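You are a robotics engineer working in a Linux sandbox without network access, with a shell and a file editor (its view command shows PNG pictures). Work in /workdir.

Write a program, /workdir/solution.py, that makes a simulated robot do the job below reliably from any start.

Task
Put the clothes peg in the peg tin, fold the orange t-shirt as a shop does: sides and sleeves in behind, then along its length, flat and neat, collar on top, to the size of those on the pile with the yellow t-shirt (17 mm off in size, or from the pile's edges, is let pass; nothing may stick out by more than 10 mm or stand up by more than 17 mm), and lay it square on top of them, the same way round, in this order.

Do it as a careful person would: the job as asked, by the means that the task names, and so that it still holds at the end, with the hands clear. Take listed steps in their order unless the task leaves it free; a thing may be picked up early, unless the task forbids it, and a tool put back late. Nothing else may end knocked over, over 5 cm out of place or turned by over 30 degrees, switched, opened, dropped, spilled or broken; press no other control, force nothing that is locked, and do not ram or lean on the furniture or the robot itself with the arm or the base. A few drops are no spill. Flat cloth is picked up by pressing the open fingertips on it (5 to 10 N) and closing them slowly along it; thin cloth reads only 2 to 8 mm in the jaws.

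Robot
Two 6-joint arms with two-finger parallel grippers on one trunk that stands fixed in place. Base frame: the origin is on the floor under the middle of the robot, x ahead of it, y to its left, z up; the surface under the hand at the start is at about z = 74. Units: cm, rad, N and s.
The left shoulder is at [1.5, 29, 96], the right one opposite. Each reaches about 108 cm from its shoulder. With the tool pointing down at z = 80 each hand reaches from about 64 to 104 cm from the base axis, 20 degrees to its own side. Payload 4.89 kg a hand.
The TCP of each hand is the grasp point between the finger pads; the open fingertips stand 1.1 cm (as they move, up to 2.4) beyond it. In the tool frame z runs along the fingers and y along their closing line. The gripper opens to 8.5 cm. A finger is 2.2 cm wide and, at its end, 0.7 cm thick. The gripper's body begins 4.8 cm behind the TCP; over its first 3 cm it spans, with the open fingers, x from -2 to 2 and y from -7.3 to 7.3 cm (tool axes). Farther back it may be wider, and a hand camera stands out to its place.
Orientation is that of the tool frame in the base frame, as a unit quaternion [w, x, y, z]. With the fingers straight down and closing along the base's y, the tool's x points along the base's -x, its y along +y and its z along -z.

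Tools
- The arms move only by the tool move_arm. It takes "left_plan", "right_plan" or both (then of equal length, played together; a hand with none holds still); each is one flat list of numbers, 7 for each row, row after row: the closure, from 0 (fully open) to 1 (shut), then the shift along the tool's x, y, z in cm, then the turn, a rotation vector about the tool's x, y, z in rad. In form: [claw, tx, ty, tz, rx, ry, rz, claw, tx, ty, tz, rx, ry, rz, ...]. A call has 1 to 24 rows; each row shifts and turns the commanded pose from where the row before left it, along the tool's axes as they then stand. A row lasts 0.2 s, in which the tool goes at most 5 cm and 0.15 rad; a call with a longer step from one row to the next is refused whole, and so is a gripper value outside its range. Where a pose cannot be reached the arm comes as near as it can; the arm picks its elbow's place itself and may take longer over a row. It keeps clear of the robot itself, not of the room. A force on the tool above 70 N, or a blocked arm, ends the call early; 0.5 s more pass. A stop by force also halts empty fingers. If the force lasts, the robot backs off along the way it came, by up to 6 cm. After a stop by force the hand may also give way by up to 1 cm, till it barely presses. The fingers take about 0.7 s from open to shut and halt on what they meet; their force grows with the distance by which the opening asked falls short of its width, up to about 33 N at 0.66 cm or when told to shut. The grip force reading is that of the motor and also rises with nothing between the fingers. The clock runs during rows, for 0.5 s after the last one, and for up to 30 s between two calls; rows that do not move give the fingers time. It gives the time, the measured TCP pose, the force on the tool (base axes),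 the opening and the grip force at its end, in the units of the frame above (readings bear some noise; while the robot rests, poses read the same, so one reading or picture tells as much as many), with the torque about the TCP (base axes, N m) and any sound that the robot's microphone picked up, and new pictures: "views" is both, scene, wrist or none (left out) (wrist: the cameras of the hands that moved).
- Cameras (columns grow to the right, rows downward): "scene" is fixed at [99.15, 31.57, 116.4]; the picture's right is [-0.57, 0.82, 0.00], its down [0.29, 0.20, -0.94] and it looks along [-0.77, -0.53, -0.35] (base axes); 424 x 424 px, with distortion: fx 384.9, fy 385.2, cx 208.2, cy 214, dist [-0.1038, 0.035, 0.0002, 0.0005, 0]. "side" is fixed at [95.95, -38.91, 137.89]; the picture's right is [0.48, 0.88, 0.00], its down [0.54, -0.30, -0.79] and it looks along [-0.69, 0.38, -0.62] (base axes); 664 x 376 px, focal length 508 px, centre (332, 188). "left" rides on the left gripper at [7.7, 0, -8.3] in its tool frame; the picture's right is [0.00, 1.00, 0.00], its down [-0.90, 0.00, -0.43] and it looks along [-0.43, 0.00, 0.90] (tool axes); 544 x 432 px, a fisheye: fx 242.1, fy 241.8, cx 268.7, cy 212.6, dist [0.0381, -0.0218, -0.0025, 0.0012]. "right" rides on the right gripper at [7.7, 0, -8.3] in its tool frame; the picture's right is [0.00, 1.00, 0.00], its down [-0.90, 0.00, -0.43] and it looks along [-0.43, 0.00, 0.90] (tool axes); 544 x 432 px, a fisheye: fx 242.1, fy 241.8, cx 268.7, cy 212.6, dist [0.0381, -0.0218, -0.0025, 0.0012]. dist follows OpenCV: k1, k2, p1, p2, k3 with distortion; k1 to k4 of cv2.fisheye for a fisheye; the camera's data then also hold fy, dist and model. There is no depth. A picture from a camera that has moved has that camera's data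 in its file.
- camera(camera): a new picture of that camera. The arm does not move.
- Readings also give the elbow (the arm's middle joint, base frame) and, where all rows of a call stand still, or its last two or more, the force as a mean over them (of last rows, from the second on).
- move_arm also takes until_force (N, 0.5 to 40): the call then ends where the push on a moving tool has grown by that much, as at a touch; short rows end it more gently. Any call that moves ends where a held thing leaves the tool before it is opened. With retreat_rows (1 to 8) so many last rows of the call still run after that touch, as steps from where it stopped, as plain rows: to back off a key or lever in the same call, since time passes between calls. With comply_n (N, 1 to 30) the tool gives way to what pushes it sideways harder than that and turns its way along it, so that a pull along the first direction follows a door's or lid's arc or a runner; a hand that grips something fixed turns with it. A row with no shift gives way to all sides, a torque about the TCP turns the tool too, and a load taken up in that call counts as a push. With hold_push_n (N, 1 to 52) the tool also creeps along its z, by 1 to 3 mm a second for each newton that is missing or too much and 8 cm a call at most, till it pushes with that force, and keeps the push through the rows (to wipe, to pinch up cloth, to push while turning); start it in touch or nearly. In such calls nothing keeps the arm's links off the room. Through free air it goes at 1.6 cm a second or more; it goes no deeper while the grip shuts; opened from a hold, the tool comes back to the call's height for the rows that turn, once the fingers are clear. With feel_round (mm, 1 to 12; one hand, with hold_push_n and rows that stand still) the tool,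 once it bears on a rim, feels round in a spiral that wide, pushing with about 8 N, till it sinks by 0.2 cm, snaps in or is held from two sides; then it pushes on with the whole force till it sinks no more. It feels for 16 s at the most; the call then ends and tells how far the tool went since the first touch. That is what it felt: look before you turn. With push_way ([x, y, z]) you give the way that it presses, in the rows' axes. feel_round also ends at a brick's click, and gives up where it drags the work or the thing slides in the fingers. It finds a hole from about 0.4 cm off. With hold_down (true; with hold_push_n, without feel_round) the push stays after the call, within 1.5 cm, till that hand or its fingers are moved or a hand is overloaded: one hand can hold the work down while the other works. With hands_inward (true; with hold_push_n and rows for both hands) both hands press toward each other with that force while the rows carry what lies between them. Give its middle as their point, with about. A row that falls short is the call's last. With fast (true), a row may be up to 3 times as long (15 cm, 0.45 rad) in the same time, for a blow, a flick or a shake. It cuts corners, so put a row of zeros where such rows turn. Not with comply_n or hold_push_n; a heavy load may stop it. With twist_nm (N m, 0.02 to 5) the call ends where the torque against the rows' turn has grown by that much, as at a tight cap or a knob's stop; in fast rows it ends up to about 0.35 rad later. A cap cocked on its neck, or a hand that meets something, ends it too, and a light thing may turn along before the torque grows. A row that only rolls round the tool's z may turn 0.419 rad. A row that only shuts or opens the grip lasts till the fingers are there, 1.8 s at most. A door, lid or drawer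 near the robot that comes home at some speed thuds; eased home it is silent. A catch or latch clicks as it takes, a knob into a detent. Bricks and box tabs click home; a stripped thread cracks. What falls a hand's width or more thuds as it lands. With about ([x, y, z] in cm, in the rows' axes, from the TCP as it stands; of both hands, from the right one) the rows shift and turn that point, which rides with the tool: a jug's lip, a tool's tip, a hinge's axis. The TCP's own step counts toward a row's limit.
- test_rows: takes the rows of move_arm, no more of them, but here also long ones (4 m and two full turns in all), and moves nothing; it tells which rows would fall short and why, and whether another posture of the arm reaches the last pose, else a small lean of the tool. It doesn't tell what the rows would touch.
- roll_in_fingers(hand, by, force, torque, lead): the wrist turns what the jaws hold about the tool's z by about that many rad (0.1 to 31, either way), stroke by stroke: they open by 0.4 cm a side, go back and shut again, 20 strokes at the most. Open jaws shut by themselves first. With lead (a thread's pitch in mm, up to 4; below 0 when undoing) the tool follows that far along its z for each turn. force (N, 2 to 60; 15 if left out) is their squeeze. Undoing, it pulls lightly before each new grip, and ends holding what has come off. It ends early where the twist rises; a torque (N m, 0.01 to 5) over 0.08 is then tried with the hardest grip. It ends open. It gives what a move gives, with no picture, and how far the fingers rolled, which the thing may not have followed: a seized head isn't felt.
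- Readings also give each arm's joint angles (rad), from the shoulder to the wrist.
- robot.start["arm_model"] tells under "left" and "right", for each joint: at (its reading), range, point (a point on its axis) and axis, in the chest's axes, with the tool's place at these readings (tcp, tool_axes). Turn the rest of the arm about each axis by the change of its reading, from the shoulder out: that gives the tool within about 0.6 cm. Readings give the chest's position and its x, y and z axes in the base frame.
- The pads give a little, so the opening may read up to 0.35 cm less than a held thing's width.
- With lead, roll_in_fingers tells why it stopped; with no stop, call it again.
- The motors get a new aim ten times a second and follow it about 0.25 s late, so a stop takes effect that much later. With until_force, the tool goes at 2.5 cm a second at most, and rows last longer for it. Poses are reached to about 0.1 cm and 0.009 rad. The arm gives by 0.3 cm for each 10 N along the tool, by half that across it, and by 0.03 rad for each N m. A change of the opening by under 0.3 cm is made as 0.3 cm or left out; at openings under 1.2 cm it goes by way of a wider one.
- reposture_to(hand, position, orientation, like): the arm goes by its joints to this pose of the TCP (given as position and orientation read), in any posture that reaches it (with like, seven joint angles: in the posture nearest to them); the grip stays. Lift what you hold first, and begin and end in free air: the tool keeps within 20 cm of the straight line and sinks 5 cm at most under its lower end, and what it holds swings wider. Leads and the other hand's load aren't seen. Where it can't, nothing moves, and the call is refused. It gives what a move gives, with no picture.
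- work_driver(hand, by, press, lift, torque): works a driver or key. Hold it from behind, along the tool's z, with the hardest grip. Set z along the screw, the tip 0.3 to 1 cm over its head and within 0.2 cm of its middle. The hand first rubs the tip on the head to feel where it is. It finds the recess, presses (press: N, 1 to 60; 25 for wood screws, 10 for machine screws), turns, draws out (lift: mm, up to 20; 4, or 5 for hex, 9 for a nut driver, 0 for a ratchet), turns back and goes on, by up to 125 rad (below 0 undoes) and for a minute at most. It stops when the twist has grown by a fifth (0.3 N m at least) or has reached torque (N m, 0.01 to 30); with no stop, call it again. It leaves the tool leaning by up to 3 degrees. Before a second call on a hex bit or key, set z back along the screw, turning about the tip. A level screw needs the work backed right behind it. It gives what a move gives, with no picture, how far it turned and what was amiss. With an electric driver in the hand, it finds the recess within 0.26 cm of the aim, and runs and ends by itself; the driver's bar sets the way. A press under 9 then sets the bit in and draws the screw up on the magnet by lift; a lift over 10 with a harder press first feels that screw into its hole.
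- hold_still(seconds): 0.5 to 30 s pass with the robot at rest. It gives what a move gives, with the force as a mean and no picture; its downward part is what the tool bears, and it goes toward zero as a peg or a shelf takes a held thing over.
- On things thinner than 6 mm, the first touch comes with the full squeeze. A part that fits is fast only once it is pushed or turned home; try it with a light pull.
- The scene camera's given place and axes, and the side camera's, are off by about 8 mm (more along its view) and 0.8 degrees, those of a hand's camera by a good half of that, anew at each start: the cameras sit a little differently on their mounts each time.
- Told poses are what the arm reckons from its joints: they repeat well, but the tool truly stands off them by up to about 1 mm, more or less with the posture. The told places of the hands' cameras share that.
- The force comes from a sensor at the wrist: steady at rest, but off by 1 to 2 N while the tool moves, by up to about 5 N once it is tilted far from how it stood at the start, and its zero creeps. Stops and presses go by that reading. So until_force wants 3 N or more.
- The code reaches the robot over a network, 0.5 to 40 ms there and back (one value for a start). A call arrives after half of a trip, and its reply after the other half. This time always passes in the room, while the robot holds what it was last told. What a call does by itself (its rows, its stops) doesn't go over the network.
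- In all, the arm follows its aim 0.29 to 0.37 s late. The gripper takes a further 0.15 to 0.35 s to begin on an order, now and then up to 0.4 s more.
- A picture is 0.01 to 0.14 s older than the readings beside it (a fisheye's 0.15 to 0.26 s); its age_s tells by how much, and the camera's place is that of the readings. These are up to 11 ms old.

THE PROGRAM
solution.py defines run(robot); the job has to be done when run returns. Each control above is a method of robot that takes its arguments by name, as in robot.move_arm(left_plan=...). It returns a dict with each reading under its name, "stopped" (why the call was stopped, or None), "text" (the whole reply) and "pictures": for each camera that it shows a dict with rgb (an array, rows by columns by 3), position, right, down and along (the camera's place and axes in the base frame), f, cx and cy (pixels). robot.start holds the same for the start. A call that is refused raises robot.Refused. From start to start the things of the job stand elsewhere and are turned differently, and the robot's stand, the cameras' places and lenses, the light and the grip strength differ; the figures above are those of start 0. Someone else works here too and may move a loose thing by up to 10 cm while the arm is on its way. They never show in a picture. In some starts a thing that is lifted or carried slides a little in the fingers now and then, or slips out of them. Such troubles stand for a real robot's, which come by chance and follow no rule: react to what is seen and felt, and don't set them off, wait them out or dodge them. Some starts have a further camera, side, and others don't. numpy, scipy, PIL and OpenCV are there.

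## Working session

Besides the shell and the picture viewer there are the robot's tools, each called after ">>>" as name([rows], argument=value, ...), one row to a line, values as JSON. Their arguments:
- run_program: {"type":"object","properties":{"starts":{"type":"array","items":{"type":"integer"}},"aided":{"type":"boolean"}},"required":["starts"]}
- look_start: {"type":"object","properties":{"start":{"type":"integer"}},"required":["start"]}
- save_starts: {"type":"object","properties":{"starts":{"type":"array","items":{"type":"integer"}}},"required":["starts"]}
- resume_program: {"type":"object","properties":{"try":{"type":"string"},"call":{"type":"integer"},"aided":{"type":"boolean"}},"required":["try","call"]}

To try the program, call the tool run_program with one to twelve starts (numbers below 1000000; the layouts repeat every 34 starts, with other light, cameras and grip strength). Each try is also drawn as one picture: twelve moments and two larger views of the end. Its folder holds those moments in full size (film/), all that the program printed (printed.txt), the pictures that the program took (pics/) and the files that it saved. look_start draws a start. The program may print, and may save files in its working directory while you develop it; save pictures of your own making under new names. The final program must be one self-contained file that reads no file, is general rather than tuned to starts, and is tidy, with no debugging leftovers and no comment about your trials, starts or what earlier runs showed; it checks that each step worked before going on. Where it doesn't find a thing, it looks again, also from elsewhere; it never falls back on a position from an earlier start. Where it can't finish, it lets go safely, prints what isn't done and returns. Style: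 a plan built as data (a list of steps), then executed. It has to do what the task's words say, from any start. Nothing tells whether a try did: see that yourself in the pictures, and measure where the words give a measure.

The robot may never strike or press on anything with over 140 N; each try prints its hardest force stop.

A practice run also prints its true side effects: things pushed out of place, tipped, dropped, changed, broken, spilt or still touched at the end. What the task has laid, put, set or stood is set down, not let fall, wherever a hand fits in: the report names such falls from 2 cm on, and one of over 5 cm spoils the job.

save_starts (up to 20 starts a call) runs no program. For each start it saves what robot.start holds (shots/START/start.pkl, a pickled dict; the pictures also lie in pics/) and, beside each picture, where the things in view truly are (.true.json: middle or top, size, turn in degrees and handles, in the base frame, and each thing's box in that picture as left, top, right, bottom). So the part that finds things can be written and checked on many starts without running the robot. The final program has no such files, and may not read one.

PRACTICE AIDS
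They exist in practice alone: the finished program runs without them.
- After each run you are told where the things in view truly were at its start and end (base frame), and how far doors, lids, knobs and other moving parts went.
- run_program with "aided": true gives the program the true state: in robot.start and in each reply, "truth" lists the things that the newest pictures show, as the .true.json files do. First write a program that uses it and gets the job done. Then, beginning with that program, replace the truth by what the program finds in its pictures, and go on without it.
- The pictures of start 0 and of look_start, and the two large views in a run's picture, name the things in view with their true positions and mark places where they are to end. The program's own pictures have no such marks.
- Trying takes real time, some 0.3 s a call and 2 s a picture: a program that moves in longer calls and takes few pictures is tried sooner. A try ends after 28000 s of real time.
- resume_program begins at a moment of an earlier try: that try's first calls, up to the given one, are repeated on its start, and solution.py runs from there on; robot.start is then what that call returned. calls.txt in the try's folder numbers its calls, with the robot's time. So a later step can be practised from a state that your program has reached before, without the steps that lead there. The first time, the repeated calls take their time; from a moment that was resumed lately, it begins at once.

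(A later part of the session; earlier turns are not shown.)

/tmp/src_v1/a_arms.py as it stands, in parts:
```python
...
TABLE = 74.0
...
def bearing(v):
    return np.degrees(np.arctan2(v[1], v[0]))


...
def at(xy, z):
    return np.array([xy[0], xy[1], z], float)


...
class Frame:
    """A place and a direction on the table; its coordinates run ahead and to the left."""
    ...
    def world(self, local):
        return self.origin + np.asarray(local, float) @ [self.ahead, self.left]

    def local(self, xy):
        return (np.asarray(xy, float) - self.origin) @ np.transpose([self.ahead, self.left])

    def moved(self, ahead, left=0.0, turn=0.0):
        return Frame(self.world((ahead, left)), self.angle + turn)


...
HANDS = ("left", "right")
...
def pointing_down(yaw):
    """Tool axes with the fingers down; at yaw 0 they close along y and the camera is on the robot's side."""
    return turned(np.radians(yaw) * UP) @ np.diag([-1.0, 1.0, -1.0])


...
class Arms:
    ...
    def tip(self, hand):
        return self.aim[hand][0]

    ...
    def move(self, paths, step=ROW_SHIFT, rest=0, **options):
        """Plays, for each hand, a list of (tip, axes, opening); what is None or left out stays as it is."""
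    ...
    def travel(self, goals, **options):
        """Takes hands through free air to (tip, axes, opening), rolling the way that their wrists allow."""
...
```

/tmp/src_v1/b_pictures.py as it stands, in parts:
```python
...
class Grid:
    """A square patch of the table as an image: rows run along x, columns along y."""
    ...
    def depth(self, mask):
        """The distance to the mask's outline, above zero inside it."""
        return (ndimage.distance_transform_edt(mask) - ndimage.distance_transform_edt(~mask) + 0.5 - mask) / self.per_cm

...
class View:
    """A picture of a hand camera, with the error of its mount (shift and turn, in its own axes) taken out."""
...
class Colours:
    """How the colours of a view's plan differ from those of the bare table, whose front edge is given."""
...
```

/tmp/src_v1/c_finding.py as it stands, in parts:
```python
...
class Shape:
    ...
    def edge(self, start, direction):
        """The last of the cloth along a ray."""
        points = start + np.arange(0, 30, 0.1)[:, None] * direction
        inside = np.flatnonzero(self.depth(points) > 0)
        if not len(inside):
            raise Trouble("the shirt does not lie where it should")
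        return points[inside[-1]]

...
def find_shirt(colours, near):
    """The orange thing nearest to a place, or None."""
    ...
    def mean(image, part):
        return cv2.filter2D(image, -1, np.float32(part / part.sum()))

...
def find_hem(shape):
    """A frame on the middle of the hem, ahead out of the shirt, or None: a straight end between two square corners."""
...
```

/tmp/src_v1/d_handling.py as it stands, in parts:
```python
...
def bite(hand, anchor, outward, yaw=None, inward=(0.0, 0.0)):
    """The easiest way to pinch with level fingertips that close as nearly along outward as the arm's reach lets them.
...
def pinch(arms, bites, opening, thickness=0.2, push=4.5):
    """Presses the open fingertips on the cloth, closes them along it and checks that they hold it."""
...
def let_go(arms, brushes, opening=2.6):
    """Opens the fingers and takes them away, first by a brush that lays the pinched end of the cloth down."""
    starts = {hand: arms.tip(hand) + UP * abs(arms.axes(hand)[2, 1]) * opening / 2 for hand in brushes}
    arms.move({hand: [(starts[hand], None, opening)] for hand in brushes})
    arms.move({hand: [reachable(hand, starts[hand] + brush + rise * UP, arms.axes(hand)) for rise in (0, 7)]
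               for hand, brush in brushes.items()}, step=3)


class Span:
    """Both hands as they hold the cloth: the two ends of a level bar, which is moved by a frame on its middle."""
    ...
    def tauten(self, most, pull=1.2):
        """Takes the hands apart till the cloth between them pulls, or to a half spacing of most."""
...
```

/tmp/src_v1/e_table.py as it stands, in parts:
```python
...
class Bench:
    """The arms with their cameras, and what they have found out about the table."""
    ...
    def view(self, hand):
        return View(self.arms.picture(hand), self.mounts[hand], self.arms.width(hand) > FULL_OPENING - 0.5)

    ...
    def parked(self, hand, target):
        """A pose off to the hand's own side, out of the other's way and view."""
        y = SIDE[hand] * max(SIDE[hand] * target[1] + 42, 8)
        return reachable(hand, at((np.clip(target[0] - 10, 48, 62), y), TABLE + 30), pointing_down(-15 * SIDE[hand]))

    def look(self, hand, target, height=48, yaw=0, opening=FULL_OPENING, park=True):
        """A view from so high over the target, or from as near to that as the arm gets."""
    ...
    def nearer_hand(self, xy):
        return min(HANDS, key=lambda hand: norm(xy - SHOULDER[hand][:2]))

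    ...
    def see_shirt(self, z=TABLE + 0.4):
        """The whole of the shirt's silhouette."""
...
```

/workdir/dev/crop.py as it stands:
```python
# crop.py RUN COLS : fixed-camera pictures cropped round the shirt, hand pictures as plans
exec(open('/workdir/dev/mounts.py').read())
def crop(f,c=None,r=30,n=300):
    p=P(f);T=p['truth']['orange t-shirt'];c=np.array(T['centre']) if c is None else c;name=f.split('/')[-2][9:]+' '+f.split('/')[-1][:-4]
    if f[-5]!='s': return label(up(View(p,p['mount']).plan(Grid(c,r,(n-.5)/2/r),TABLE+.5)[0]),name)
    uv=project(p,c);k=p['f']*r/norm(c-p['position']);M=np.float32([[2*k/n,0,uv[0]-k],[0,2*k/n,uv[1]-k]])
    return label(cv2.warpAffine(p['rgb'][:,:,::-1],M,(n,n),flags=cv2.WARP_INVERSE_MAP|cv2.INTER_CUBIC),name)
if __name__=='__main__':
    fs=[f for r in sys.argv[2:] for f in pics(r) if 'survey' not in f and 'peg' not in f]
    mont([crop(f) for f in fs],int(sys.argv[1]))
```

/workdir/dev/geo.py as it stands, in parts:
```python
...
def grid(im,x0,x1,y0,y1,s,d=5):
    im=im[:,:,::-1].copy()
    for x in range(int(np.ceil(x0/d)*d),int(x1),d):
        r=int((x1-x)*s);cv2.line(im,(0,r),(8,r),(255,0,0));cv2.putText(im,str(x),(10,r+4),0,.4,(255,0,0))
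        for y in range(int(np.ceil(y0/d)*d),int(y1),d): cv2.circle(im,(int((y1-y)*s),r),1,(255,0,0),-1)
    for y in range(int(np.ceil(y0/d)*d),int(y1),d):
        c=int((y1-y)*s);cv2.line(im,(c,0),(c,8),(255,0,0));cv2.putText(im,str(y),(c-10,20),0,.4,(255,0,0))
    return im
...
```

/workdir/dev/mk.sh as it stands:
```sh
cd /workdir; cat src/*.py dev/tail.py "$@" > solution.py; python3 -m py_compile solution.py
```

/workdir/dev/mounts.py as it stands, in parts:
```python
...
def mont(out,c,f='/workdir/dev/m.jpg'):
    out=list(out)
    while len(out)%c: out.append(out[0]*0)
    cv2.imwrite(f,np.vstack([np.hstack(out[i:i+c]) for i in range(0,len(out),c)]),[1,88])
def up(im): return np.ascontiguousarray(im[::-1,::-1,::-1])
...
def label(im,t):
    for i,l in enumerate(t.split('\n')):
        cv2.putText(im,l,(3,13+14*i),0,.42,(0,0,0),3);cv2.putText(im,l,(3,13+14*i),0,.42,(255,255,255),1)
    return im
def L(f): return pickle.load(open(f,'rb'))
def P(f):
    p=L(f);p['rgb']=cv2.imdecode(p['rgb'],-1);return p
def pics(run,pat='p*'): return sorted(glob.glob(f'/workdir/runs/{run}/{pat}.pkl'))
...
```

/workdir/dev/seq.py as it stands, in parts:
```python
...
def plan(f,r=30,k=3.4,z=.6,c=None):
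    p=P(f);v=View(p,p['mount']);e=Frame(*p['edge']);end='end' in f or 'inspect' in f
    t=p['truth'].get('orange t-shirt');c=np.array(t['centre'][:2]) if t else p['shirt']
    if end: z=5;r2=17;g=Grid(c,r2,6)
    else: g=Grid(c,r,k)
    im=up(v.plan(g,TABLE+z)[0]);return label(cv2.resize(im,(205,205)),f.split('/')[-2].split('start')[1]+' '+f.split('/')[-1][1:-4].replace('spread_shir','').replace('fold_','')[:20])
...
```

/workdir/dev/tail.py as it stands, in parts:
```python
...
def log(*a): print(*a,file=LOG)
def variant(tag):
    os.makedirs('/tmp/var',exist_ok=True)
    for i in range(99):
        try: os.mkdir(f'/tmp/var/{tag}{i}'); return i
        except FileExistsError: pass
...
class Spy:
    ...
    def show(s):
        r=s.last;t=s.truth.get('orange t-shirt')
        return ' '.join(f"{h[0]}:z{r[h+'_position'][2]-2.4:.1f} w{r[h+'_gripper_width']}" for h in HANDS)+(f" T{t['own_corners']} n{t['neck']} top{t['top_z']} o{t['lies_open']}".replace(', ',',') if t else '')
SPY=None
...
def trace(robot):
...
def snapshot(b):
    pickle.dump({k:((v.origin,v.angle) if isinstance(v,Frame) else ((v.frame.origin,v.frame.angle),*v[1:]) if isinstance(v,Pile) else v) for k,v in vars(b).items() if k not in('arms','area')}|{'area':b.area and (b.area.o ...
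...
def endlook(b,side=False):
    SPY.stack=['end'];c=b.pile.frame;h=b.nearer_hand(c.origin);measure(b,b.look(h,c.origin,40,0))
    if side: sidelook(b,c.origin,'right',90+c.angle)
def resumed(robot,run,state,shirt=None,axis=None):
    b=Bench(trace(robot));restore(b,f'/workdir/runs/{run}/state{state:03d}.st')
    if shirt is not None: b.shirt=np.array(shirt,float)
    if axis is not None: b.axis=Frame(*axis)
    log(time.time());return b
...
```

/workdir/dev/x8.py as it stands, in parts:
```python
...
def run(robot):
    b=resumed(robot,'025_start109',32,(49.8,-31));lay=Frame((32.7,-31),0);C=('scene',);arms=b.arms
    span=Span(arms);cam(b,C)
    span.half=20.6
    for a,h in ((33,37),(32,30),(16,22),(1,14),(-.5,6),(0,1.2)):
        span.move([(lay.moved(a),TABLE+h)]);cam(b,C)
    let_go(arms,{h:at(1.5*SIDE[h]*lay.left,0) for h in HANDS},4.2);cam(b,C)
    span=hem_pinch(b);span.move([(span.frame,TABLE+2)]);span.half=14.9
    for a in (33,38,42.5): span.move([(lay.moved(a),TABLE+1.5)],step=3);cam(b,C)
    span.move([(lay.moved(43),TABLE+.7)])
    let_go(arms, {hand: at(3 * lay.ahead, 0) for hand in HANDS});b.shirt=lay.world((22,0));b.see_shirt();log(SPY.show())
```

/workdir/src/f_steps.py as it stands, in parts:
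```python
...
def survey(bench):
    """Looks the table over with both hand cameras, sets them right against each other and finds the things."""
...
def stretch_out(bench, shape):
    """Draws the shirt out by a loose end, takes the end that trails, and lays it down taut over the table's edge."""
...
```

View /workdir/dev/m.jpg

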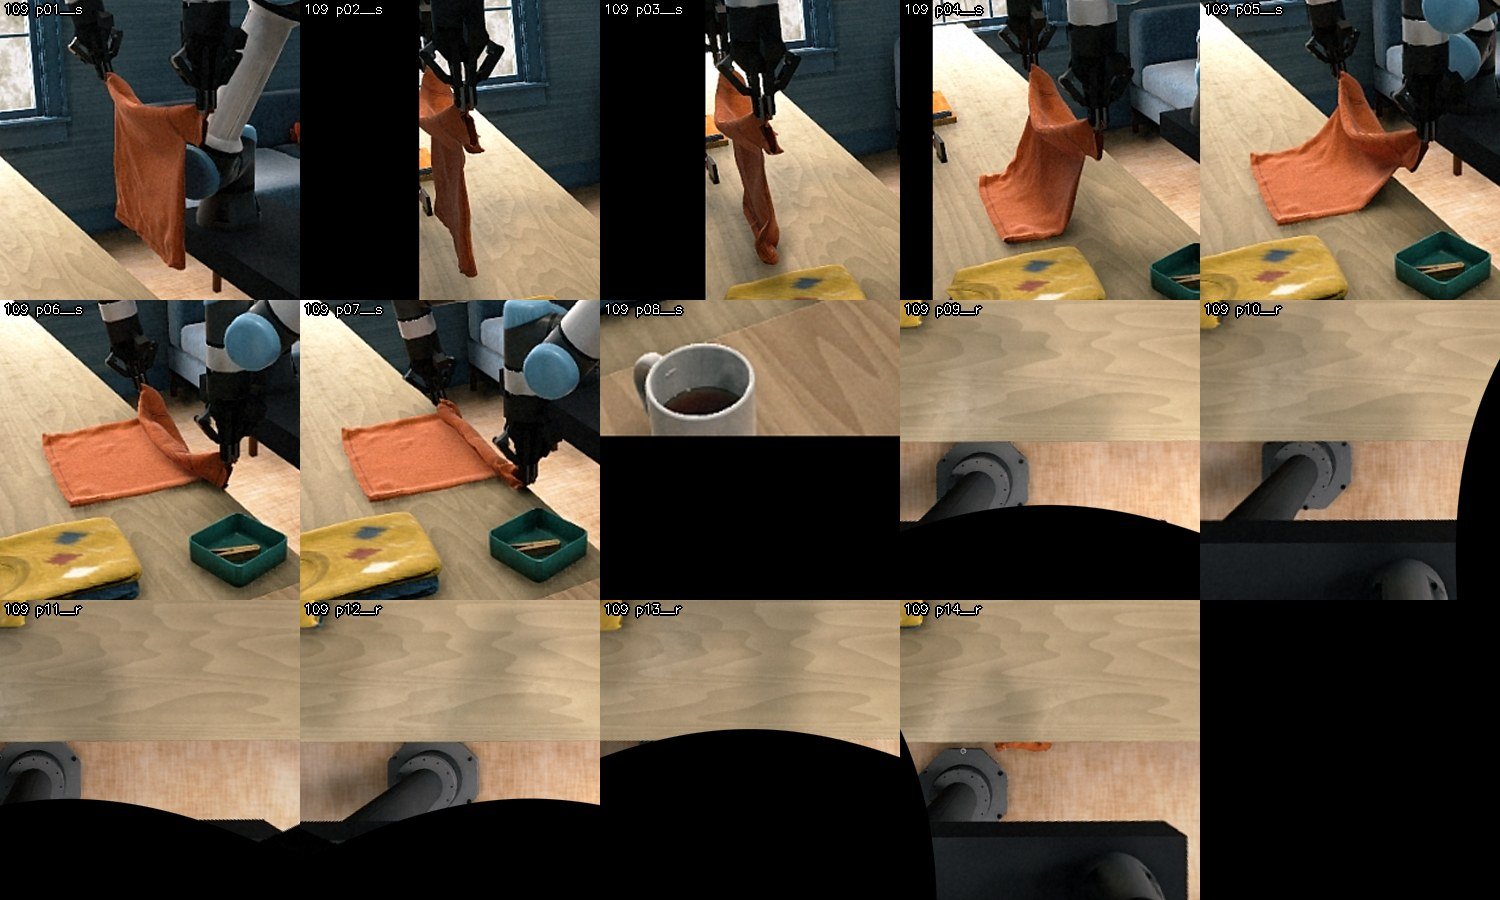

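```bash
cd /workdir; sed -i 's/for a,h in ((33,37),(32,30),(16,22),(1,14),(-.5,6),(0,1.2)):/span.move([(lay.moved(a),TABLE+h) for a,h in ((35,37),(34,30),(18,22))])\n    for a,h in ((3,15),(4,8),(9,3.5),(14,1.2)):/; s/for a in (33,38,42.5): span.move(\[(lay.moved(a),TABLE+1.5)\],step=3);cam(b,C)/for a,h in ((31,5),(37,4),(42.5,1.5)): span.move([(lay.moved(a),TABLE+h)],step=3);cam(b,C)/' dev/x8.py; bash dev/mk.sh dev/x8.py
```

```text
(no output)
```

>>> resume_program(try="025_start109", call=56, aided=true)

```text
start 109: the program ran to its end; ended at 144 s after 32 calls; force stops 0; side effects: none; picture: runs/028_start109/film.png
truly, at the start (base frame, cm): clothes peg middle [47.0, -4.2, 74.8], turned 56.0 degrees; peg tin top [41.3, 8.9, 74.4], turned -73.0 degrees; orange t-shirt middle [50.5, -25.4, 77.2], its own corners (two of the hem, then the upper outer ends) [[42.7, -24.1, 74.1], [49.9, -24.9, 74.1], [53.0, -36.2, 74.1], [47.0, -16.7, 74.1]], the middle of its top edge [58.1, -29.6, 74.5], 20% lying open; folded yellow t-shirt middle [66.5, 0.8, 77.1], turned -94.0 degrees; folded blue t-shirt middle [67.5, 0.7, 75.0], turned -97.0 degrees; peg tin middle [41.3, 8.9, 76.0], turned -73.0 degrees; mug middle [65.0, 33.0, 80.7], turned -70.0 degrees; kettle switch middle [79.3, 32.3, 79.8], turned to 0.0 degrees (shut 0.0, open 14.0)
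truly, at the end (base frame, cm): clothes peg middle [41.7, 8.9, 75.2], turned -15.0 degrees; peg tin top [41.3, 8.9, 74.4], turned -73.0 degrees; orange t-shirt middle [62.1, -30.8, 74.8], its own corners (two of the hem, then the upper outer ends) [[77.7, -14.9, 74.2], [77.1, -46.9, 74.8], [62.2, -51.7, 75.3], [58.6, -7.9, 75.1]], the middle of its top edge [50.8, -30.8, 74.2], 60% lying open; peg tin middle [41.3, 8.9, 76.0], turned -73.0 degrees; folded yellow t-shirt middle [66.5, 0.8, 77.1], turned -94.0 degrees; folded blue t-shirt middle [67.5, 0.7, 75.0], turned -97.0 degrees; mug middle [65.0, 33.0, 80.7], turned -70.0 degrees
truly, parts that move: kettle switch turns from 0 (shut) to 14 (open) degrees: 0 at the start, 0 to 0 on the way, 0 at the end
```

```bash
cd /workdir; python3 dev/crop.py 6 028_start109; tail -8 runs/028_start109/log.txt | cut -c1-220
```

```text
 pic p09__s
 pic p10__s
[28] 137.6s let_go {l:[3.0, 0.0, 0.0] r:[3.0, 0.0, 0.0]}
     l:z81.7 w2.58 r:z81.7 w2.58 T[[77.7,-14.9,74.2],[77.1,-46.9,74.8],[62.2,-51.7,75.3],[58.6,-7.9,75.1]] n[50.8,-30.8,74.2] top77.2 o0.6
 pic p11__r
 see_shirt -> S([64.3, -30.5],897)
l:z104.1 w2.58 r:z113.2 w8.53 T[[77.7,-14.9,74.2],[77.1,-46.9,74.8],[62.2,-51.7,75.3],[58.6,-7.9,75.1]] n[50.8,-30.8,74.2] top77.2 o0.6
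1798418048.70911
```

View /workdir/dev/m.jpg

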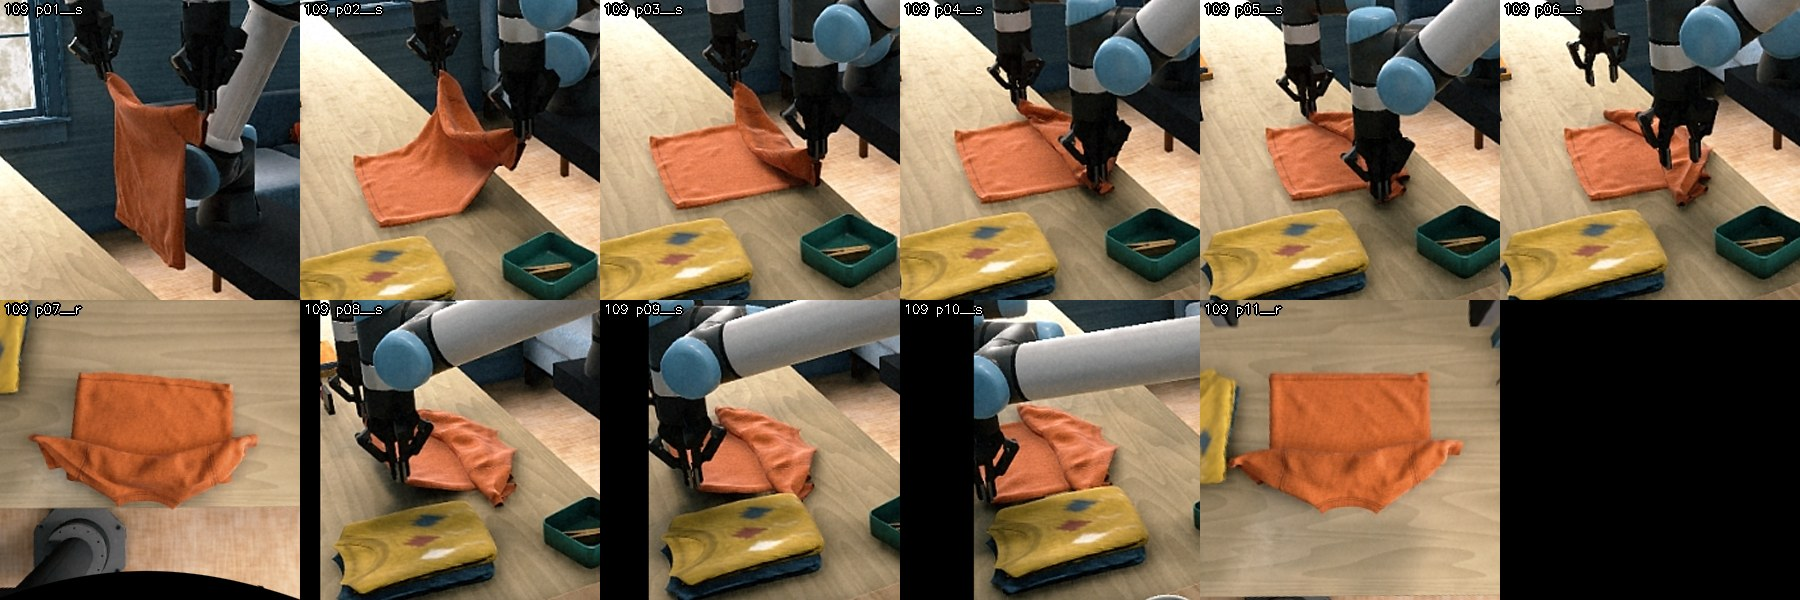

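```bash
cd /workdir; cat > dev/x9.py <<'EOF'
def stereo(b,c):
    h=b.nearer_hand(c);SPY.stack=['stereo']
    for o in (-6,6): b.look(h,c+(0,o),27,0)
def pat(b,h,xy,yaw,f=8,op=5):
    arms=b.arms;ax=pointing_down(yaw)
    arms.travel({h:(at(xy,84),ax,op)});arms.move({h:[(at(xy,78.3),)]},step=.5,until_force=f);z=arms.tip(h)[2];arms.move({h:[(at(xy,84),)]})
    return z
@guarded
def run(robot):
    b=resumed(robot,'025_start109',146);c=b.pile.frame
    stereo(b,c.origin);endlook(b,True)
    b.arms.travel({'right':b.parked('right',c.origin)})
    for a in (-8,-3,2,6):
        z=pat(b,'left',c.world((a,0)),c.angle,8,6);b.view('right');log('pat',a,round(z,2),SPY.show())
    stereo(b,c.origin);endlook(b,True)
EOF
bash dev/mk.sh dev/x9.py
```

```text
(no output)
```

>>> resume_program(try="025_start109", call=146, aided=true)

```text
start 109: the program ran to its end; ended at 322 s after 37 calls; force stops 0; side effects: none; picture: runs/029_start109/film.png
truly, at the start (base frame, cm): clothes peg middle [47.0, -4.2, 74.8], turned 56.0 degrees; peg tin top [41.3, 8.9, 74.4], turned -73.0 degrees; orange t-shirt middle [50.5, -25.4, 77.2], its own corners (two of the hem, then the upper outer ends) [[42.7, -24.1, 74.1], [49.9, -24.9, 74.1], [53.0, -36.2, 74.1], [47.0, -16.7, 74.1]], the middle of its top edge [58.1, -29.6, 74.5], 20% lying open; folded yellow t-shirt middle [66.5, 0.8, 77.1], turned -94.0 degrees; folded blue t-shirt middle [67.5, 0.7, 75.0], turned -97.0 degrees; peg tin middle [41.3, 8.9, 76.0], turned -73.0 degrees; mug middle [65.0, 33.0, 80.7], turned -70.0 degrees; kettle switch middle [79.3, 32.3, 79.8], turned to 0.0 degrees (shut 0.0, open 14.0)
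truly, at the end (base frame, cm): clothes peg middle [41.7, 8.9, 75.2], turned -15.0 degrees; peg tin top [41.3, 8.9, 74.4], turned -73.0 degrees; orange t-shirt middle [65.3, 0.7, 79.4], its own corners (two of the hem, then the upper outer ends) [[74.4, 3.8, 78.8], [74.7, -3.6, 78.5], [68.4, 5.6, 79.1], [68.9, -4.8, 80.2]], the middle of its top edge [76.4, -0.3, 78.4], 26% lying open; folded yellow t-shirt middle [66.5, 0.8, 77.1], turned -94.0 degrees; folded blue t-shirt middle [67.5, 0.7, 75.0], turned -97.0 degrees; mug middle [65.0, 49.0, 80.7], turned -120.0 degrees; mug middle [65.0, 33.0, 80.7], turned -70.0 degrees; kettle lid middle [89.0, 37.5, 97.5], turned to -0.0 degrees (shut 0.0, open 82.0); teaspoon middle [64.0, 61.0, 76.7], turned 170.0 degrees; kettle switch middle [79.3, 32.3, 79.8], turned to 0.0 degrees (shut 0.0, open 14.0); peg tin middle [41.3, 8.9, 76.0], turned -73.0 degrees; kettle middle [89.0, 34.7, 87.4], turned -90.0 degrees; kettle base middle [89.0, 37.8, 77.1], turned -90.0 degrees
truly, parts that move: kettle switch turns from 0 (shut) to 14 (open) degrees: 0 at the start, 0 to 0 on the way, 0 at the end; kettle lid turns from 0 (shut) to 82 (open) degrees: -0 at the start, -0 to -0 on the way, -0 at the end
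x -11.6..10.6 y -9.6..9.5 size 22.1x19.1 top 82.0 mean 79.6
x -11.7..10.9 y -9.7..9.3 size 22.6x19.0 top 81.7 mean 79.4
```

```bash
cd /workdir; python3 dev/ends.py 4 029_start109; grep 'pat\|MEAS' runs/029_start109/log.txt | cut -c1-220; ls runs/029_start109/*.pkl
```

```text
MEASURE x -11.6..10.6 y -9.6..9.5 size 22.1x19.1 top 82.0 mean 79.6 | L [7.7, 8.4, 8.8, 9.2, 9.3] R [9.0, 9.1, 9.2, 9.6, 9.3] back [-11.5, -11.5, -11.4] front [9.9, 10.6] corners [[-11.2, -8.3], [9.0, -9.3], [8.7, 9.3], 
pat -8 78.72 l:z83.9 w5.98 r:z104.2 w8.53 T[[74.2,3.9,78.9],[74.6,-3.6,78.6],[68.4,5.5,79.1],[68.7,-4.7,80.3]] n[76.1,-0.3,78.4] top81.7 o0.26
pat -3 78.74 l:z83.8 w5.98 r:z104.2 w8.53 T[[74.2,3.9,79.0],[74.6,-3.6,78.6],[68.4,5.5,79.1],[68.7,-4.7,80.2]] n[76.1,-0.3,78.4] top81.7 o0.26
pat 2 78.82 l:z83.8 w5.98 r:z104.2 w8.53 T[[74.3,3.8,79.0],[74.6,-3.7,78.5],[68.4,5.6,79.1],[68.9,-4.9,80.0]] n[76.2,-0.3,78.4] top81.7 o0.26
pat 6 78.3 l:z83.9 w5.98 r:z104.2 w8.53 T[[74.4,3.8,78.8],[74.7,-3.6,78.5],[68.4,5.6,79.1],[68.9,-4.8,80.2]] n[76.4,-0.3,78.4] top81.7 o0.26
MEASURE x -11.7..10.9 y -9.7..9.3 size 22.6x19.0 top 81.7 mean 79.4 | L [8.1, 8.6, 8.8, 9.1, 9.3] R [9.0, 9.1, 9.3, 9.6, 9.3] back [-11.7, -11.7, -11.5] front [10.1, 10.9] corners [[-11.3, -8.4], [9.2, -9.3], [8.7, 9.3],
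runs/029_start109/p01_stereo_l.pkl
runs/029_start109/p02_stereo_l.pkl
runs/029_start109/p03_end_l.pkl
runs/029_start109/p04_end_r.pkl
runs/029_start109/p05_end_r.pkl
runs/029_start109/p06_end_r.pkl
runs/029_start109/p07_end_r.pkl
runs/029_start109/p08_end_r.pkl
runs/029_start109/p09_stereo_l.pkl
runs/029_start109/p10_stereo_l.pkl
runs/029_start109/p11_end_l.pkl
runs/029_start109/p12_end_r.pkl
```

View /workdir/dev/m.jpg

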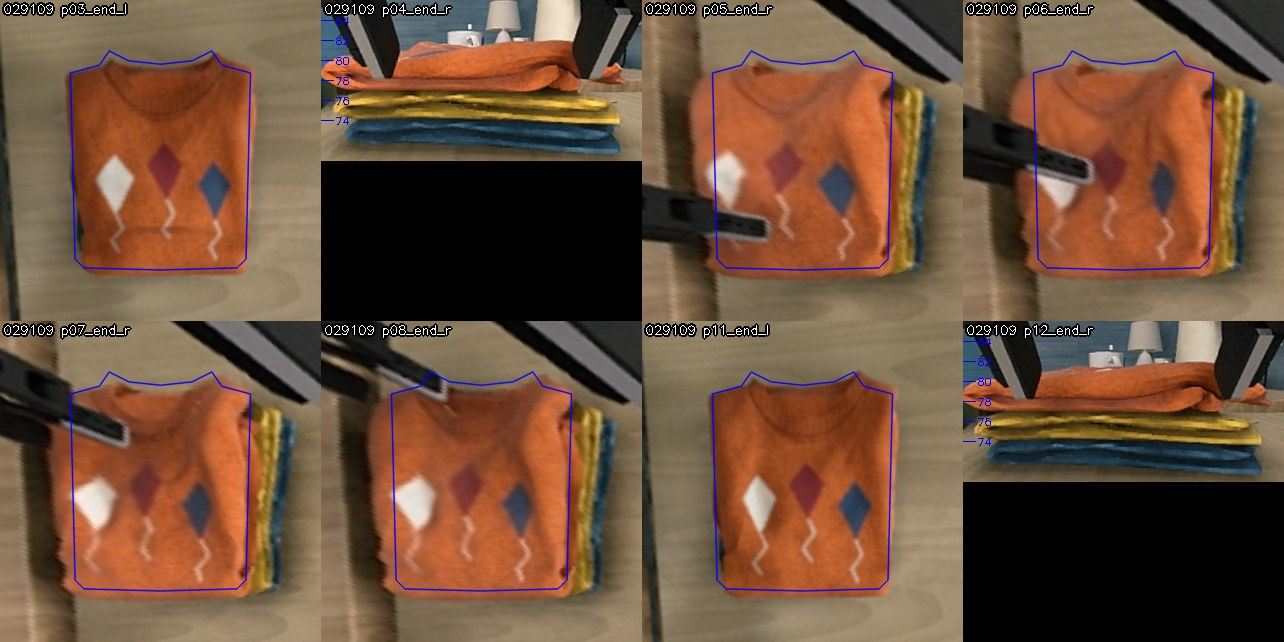

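```bash
cd /workdir; cat > dev/st.py <<'EOF'
exec(open('/workdir/dev/mounts.py').read())
def heights(views,grid,levels,win=.9):
    scores=[]
    for z in levels:
        ds=[]
        for v in views:
            g=np.log(v.plan(grid,z)[0].astype(np.float32).mean(2)+8);d=cv2.GaussianBlur(g,(0,0),.08*grid.per_cm)-cv2.GaussianBlur(g,(0,0),.5*grid.per_cm)
            ds.append(d/np.sqrt(cv2.GaussianBlur(d*d,(0,0),.5*grid.per_cm)+1e-5))
        scores.append(cv2.GaussianBlur(np.mean([a*b for a,b in itertools.combinations(ds,2)],0),(0,0),win*grid.per_cm))
    scores=np.array(scores);return levels[scores.argmax(0)],scores.max(0)
if __name__=='__main__':
    out=[]
    for run in sys.argv[1:]:
      fs=pics(run+'*','*stereo*')
      for a,b in zip(fs[::2],fs[1::2]):
        ps=[P(a),P(b)];vs=[View(p,p['mount']) for p in ps];T=ps[0]['truth']['orange t-shirt'];g=Grid(T['centre'],15,8);t=time.time()
        z0=77.5 if T['centre'][2]>78 else 73.5
        H,S=heights(vs,g,np.arange(z0,z0+6,.1));m=g.depth(find_shirt(Colours(vs[0],Frame(*ps[0]['edge']),g,z0+1.8),g.origin+15).mask)>1.0
        print(a[-20:],'true',T['top_z'],'pct',np.percentile(H[m],[5,25,50,75,95,99,100]),'score',np.percentile(S[m],[5,50]),time.time()-t)
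        out+=[up(vs[0].plan(g,z0+2.5)[0]),cv2.applyColorMap(np.uint8(np.clip((H-z0-.7)/4,0,1)*255*m),cv2.COLORMAP_TURBO)[::-1,::-1]]
    mont(out,min(len(out),6))
EOF
python3 dev/st.py 029
```

```text
109/p01_stereo_l.pkl true 82.0 pct [79.9 80.4 80.7 81.1 81.6 81.7 83.4] score [0.35 0.65] 1.5678954124450684
109/p09_stereo_l.pkl true 81.7 pct [79.8 80.1 80.4 80.7 81.3 81.5 83.4] score [0.39 0.65] 1.4576525688171387
```

View /workdir/dev/m.jpg

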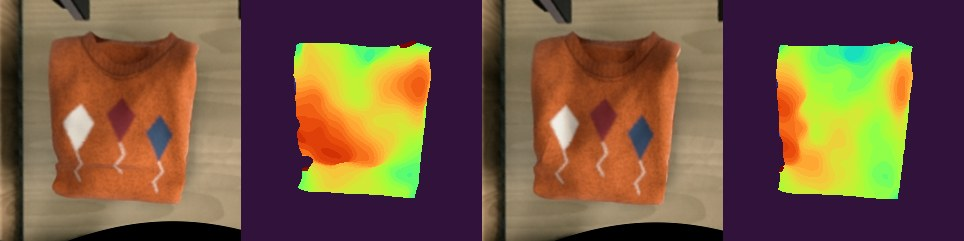

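```bash
cd /workdir; ls runs | cut -c1-3 | uniq -c | tr '\n' ' '; for r in runs/014*; do echo $r $(grep -h -i 'variant' $r/log.txt $r/printed.txt | head -1 | cut -c1-200); done; grep -n "VAR" runs/014_start612/solution.py | head -5 | cut -c1-600
cat > /tmp/v.py <<'EOF'
exec(open('/workdir/dev/mounts.py').read())
out=[]
for f in sorted(glob.glob('/workdir/runs/01[0-4]*/p*hemlay*.pkl')):
    p=L(f)
    if p['rgb'].ndim<3: p=P(f)
    T=p['truth']['orange t-shirt'] if isinstance(p['truth'],dict) else [t for t in p['truth'] if t['name']=='orange t-shirt'][0]
    out.append(label(up(View(p,np.zeros(6)).plan(Grid(T['centre'],28,4),74.5)[0]),f.split('/')[3]))
mont(out,8)
EOF
python3 /tmp/v.py
```

```text
      1 003       1 004       3 005      12 006      12 007       1 008       1 009       1 010       1 011       1 012       1 013      12 014       1 015       1 016       6 017       6 018       1 019       1 020       1 021       1 022       1 023      10 024       6 025       1 026       1 027       1 028       1 029 runs/014_start408 variant 6 {'hh': 7.7, 'drag': 1, 'b2': 2.0, 'ht': -1.5, 'b3': 2.5, 'x0': 33} 1798403318.3484519
runs/014_start442 variant 8 {'hh': 6.5, 'drag': 0, 'b2': 2.0, 'ht': -1.5, 'b3': 2.5, 'x0': 38} 1798403327.3032072
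runs/014_start476 variant 0 {'hh': 9, 'drag': 0, 'b2': 2.0, 'ht': -1.5, 'b3': 2.5, 'x0': 38} 1798403291.1729603
runs/014_start510 variant 4 {'hh': 7.7, 'drag': 0, 'b2': 2.0, 'ht': -1.5, 'b3': 2.5, 'x0': 38} 1798403293.1669075
runs/014_start544 variant 10 {'hh': 6.5, 'drag': 1, 'b2': 2.0, 'ht': -1.5, 'b3': 2.5, 'x0': 33} 1798403327.484978
runs/014_start578 variant 3 {'hh': 9, 'drag': 1, 'b2': 1.3, 'ht': -2.5, 'b3': 3.5, 'x0': 38} 1798403293.1462295
runs/014_start612 variant 5 {'hh': 7.7, 'drag': 0, 'b2': 1.3, 'ht': -2.5, 'b3': 3.5, 'x0': 33} 1798403293.3220563
runs/014_start646 variant 11 {'hh': 6.5, 'drag': 1, 'b2': 1.3, 'ht': -2.5, 'b3': 3.5, 'x0': 38} 1798403327.7109659
runs/014_start680 variant 1 {'hh': 9, 'drag': 0, 'b2': 1.3, 'ht': -2.5, 'b3': 3.5, 'x0': 33} 1798403292.1252055
runs/014_start714 variant 7 {'hh': 7.7, 'drag': 1, 'b2': 1.3, 'ht': -2.5, 'b3': 3.5, 'x0': 38} 1798403324.9722288
runs/014_start748 variant 9 {'hh': 6.5, 'drag': 0, 'b2': 1.3, 'ht': -2.5, 'b3': 3.5, 'x0': 33} 1798403327.467844
runs/014_start782 variant 2 {'hh': 9, 'drag': 1, 'b2': 2.0, 'ht': -1.5, 'b3': 2.5, 'x0': 33} 1798403292.8095274
348:VAR=[dict(hh=hh,drag=dr,b2=[2.,1.3][k],ht=[-1.5,-2.5][k],b3=[2.5,3.5][k],x0=[38,33][(k+dr)%2]) for hh in(9,7.7,6.5) for dr in(0,1) for k in(0,1)]
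350:    k=variant('e8');V=VAR[k];log('variant',k,V,time.time());print('variant',k)
```

View /workdir/dev/m.jpg

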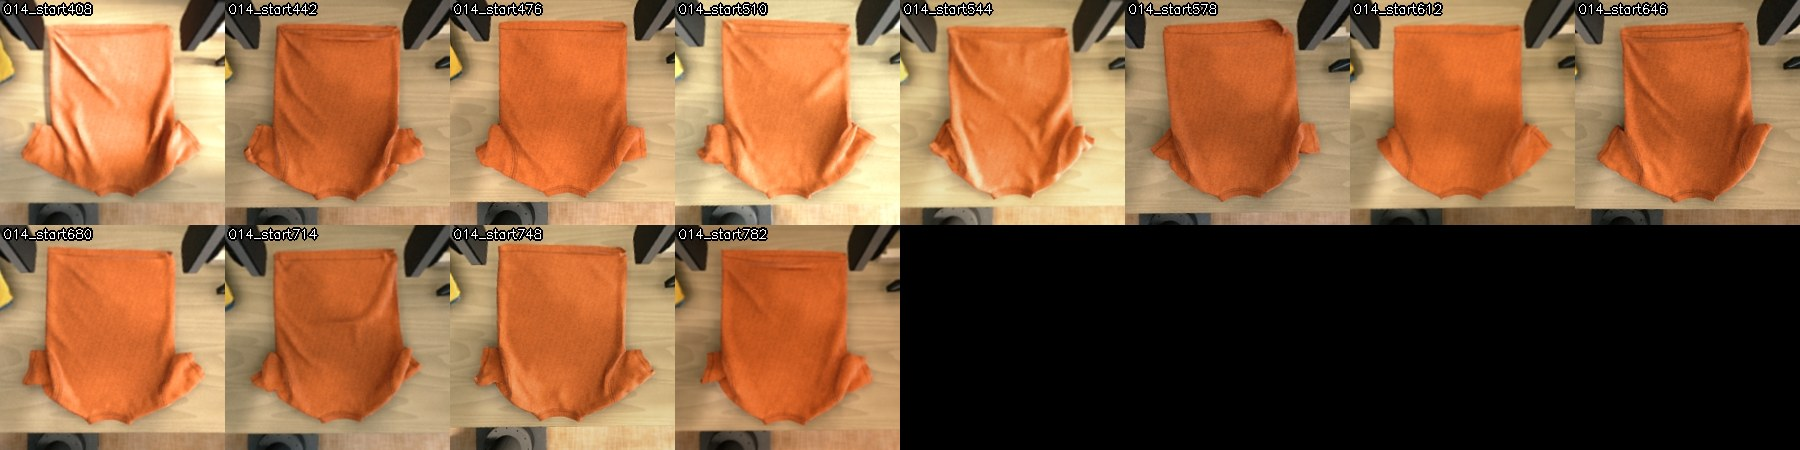

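```bash
cd /workdir; sed -n '348,400p' runs/014_start612/solution.py | cut -c1-260
```

```text
VAR=[dict(hh=hh,drag=dr,b2=[2.,1.3][k],ht=[-1.5,-2.5][k],b3=[2.5,3.5][k],x0=[38,33][(k+dr)%2]) for hh in(9,7.7,6.5) for dr in(0,1) for k in(0,1)]
def run(robot):
    k=variant('e8');V=VAR[k];log('variant',k,V,time.time());print('variant',k)
    S=Spy(robot);A=Arms(S)
    peg(A,S);spread(A,S,V);hemlay(A,S,V);n,u,v=flaps(A,S,V);f=hemfold(A,S,V,n,u,v);transfer(A,S,V,f,u,v);log(time.time())
```

```bash
cd /workdir; grep -n "^def spread" -A42 runs/014_start612/solution.py | cut -d- -f2- | cut -c1-300
```

```text
269:def spread(A,S,V):
    t=S.truth['orange t-shirt'];oc=np.array(t['own_corners'])[:,:2];ang=bearing(oc[2]-oc[0])+26
    g=oc[2]+across(heading(ang))*.5;R=pointing_down(ang-30);d=-R[:2,1]
    pinch(A,S,{'right':(g-d*2.1,d,R)},4.2)
    R=pointing_down(-90);x=52
    A.move({'right':[(at(g,98),),W('right',(x,-14),124,R)]},rest=3)
    A.move({'right':[W('right',(x,-14),117,R),W('right',(x,-57),77.5,R)],'left':[W('left',(54,8),100,pointing_down(-45)),W('left',(x+3,-8),104,leaned(R,-10,[0,-1]),8.5)]},rest=1)
    S.tag='line';A.picture('left');S.show('line',A)
    oc,n=T(S);d=np.array([1.,0])
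    pinch(A,S,{'left':(oc[3]+[0,-1]-d*2.1,d,R)},4.2)
    Rs={h:R for h in HANDS};Y=(0,1);x0=V['x0']
    A.move(chain({'left':W('left',oc[3],96,R),'right':W('right',(x,-48),96,R)},pair(A,(x0+4,-32),Y,19.5,112,Rs),pair(A,(x0,-32),Y,19.5,112,Rs)))
    half=tauten(A,S,5)-.15
    first=[pair(A,(x0,-32),Y,half,104,Rs),pair(A,(46,-32),Y,half,100,Rs)] if x0<35 else [pair(A,(x0+8,-32),Y,half,106,Rs)]
    A.move(chain(*first,pair(A,(71.5,-32),Y,half,75.5,Rs)))
    let_go(A,{h:np.zeros(3) for h in HANDS},4.2);look(A,S,'cufflay')
def hemlay(A,S,V):
    oc,n=T(S);a,b=(oc[0],oc[1]) if oc[0][1]>oc[1][1] else (oc[1],oc[0])
    v=unit(a-b);u=-across(v);c={'left':a,'right':b};sp={};Rs={}
    for h in HANDS:
        Rs[h]=pointing_down(bearing(u)-90*SIDE[h]);sp[h]=(c[h]+u*2.2-SIDE[h]*v*1.4,-u,Rs[h])
    pinch(A,S,sp,3.2)
    half=np.linalg.norm((A.tip('left')-A.tip('right'))[:2])/2;m=(A.tip('left')+A.tip('right'))[:2]/2;Y=(0,1)
    R2={h:pointing_down(-90*SIDE[h]) for h in HANDS}
    A.move(chain(pair(A,m+u*4,v,half,82,Rs),pair(A,(52,-32),Y,half,105,R2),pair(A,(42,-32),Y,half,119.5,R2),pair(A,(37,-32),Y,half,119.5,R2)))
    half=tauten(A,S,6)-.15
    A.move(chain(pair(A,(44,-32),Y,half,113,R2),pair(A,(75,-32),Y,half,80,R2),pair(A,(80.5,-32),Y,half,74.7,R2)),rest=1);S.show('down',A)
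    let_go(A,{h:np.array([3.,0,0]) for h in HANDS});look(A,S,'hemlay')
def flaps(A,S,V):
    h='right'
    def fold(p,side,out,along,w=2.8):
        a=n+u*-42.6+side*v*V['hh'];e=unit(n+u*-14+side*v*9.0-a)
        foot=a+e*((p-a)@e);d=np.linalg.norm(p-foot);q=2*foot-p+side*v*.3+u*along
        R=pinch_axes(h,p,out,A.axes(h));pinch(A,S,{h:(p,out,R)},w)
        R0=upright(R);R1=pointing_down(2*bearing(e)-bearing(R0[:2,1])+90)
        pts=[W(h,(p+q)/2+(p-q)/2*np.cos(a),74.6+.7*d*np.sin(a),R0 if k<2 else R1) for k,a in enumerate(np.radians([35,65,95,125,155]))]
        pts.append(W(h,q,75.0,R1))
        A.move({h:pts},step=3,rest=1);let_go(A,{h:at(-side*v*2.5,0)})
    for side in(1,-1):
        oc,n=T(S);hem=(oc[0]+oc[1])/2
        if side==1: u=unit(n-hem);v=across(u)
        corner=max(oc[:2],key=lambda c:(c-n)@v*side)
        fold(corner+u*1.6-side*v*2.0,side,side*v,-.2)
```

```bash
cd /workdir; cat > dev/x10.py <<'EOF'
PATHS=dict(direct=((-1.5,45.5),(5,39),(20,22)),edge=((-3,45.5),(-3,39),(17,21)),deep=((-6,45.5),(-6,28),(8,22),(20,15)))
VAR=[(e,p,0) for p in('direct','edge') for e in(-.3,.3,.9)]+[(.3,'deep',0),(.3,'direct',1)]
def hem_lay(bench,ease,path,fast):
    arms=bench.arms;shape=bench.see_shirt();hem=find_hem(shape);bites={};path=PATHS[path]
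    for way in (1, -1):
        side = hem.local(shape.edge(hem.world((-4, 0)), way * hem.left))[1] - way * 1.4
        anchor = shape.edge(hem.world((-8, side)), hem.ahead) - 2.2 * hem.ahead
        hand = "left" if way * hem.left[1] > 0 else "right"
        bites[hand] = bite(hand, anchor, hem.ahead, bearing(-way * hem.left))
    lay=Frame((bench.edge.origin[0]+3.5,bench.pile.frame.origin[1]-34),0)
    pinch(arms, bites, 3.2)
    span = Span(arms);hang = lay.moved(path[0][0])
    span.move([(Frame(span.frame.origin - 4 * hem.ahead, span.frame.angle), TABLE + 8), (hang.moved(14), TABLE + 31),(hang.moved(4), TABLE + 45.5), (hang, TABLE + 45.5)])
    span.tauten(17);taut=span.half;span.half-=ease
    span.move([(lay.moved(a),TABLE+h) for a,h in path],**(dict(step=12,fast=True) if fast else {}))
    span.half=taut-.9
    span.move([(lay.moved(a),TABLE+h) for a,h in ((33,6),(39.3,.7))],rest=1)
    let_go(arms, {hand: at(3 * lay.ahead, 0) for hand in HANDS})
    bench.shirt = lay.world((21, 0))
@guarded
def run(robot):
    k=variant('x10a_');V=VAR[k%len(VAR)];log('variant',k,V,time.time());print('variant',k,V)
    b=Bench(trace(robot));survey(b);snapshot(b);SPY.stack=['lay']
    stretch_out(b,b.see_shirt())
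    for i in range(3): hem_lay(b,*V)
    b.see_shirt()
EOF
bash dev/mk.sh dev/x10.py
```

```text
(no output)
```

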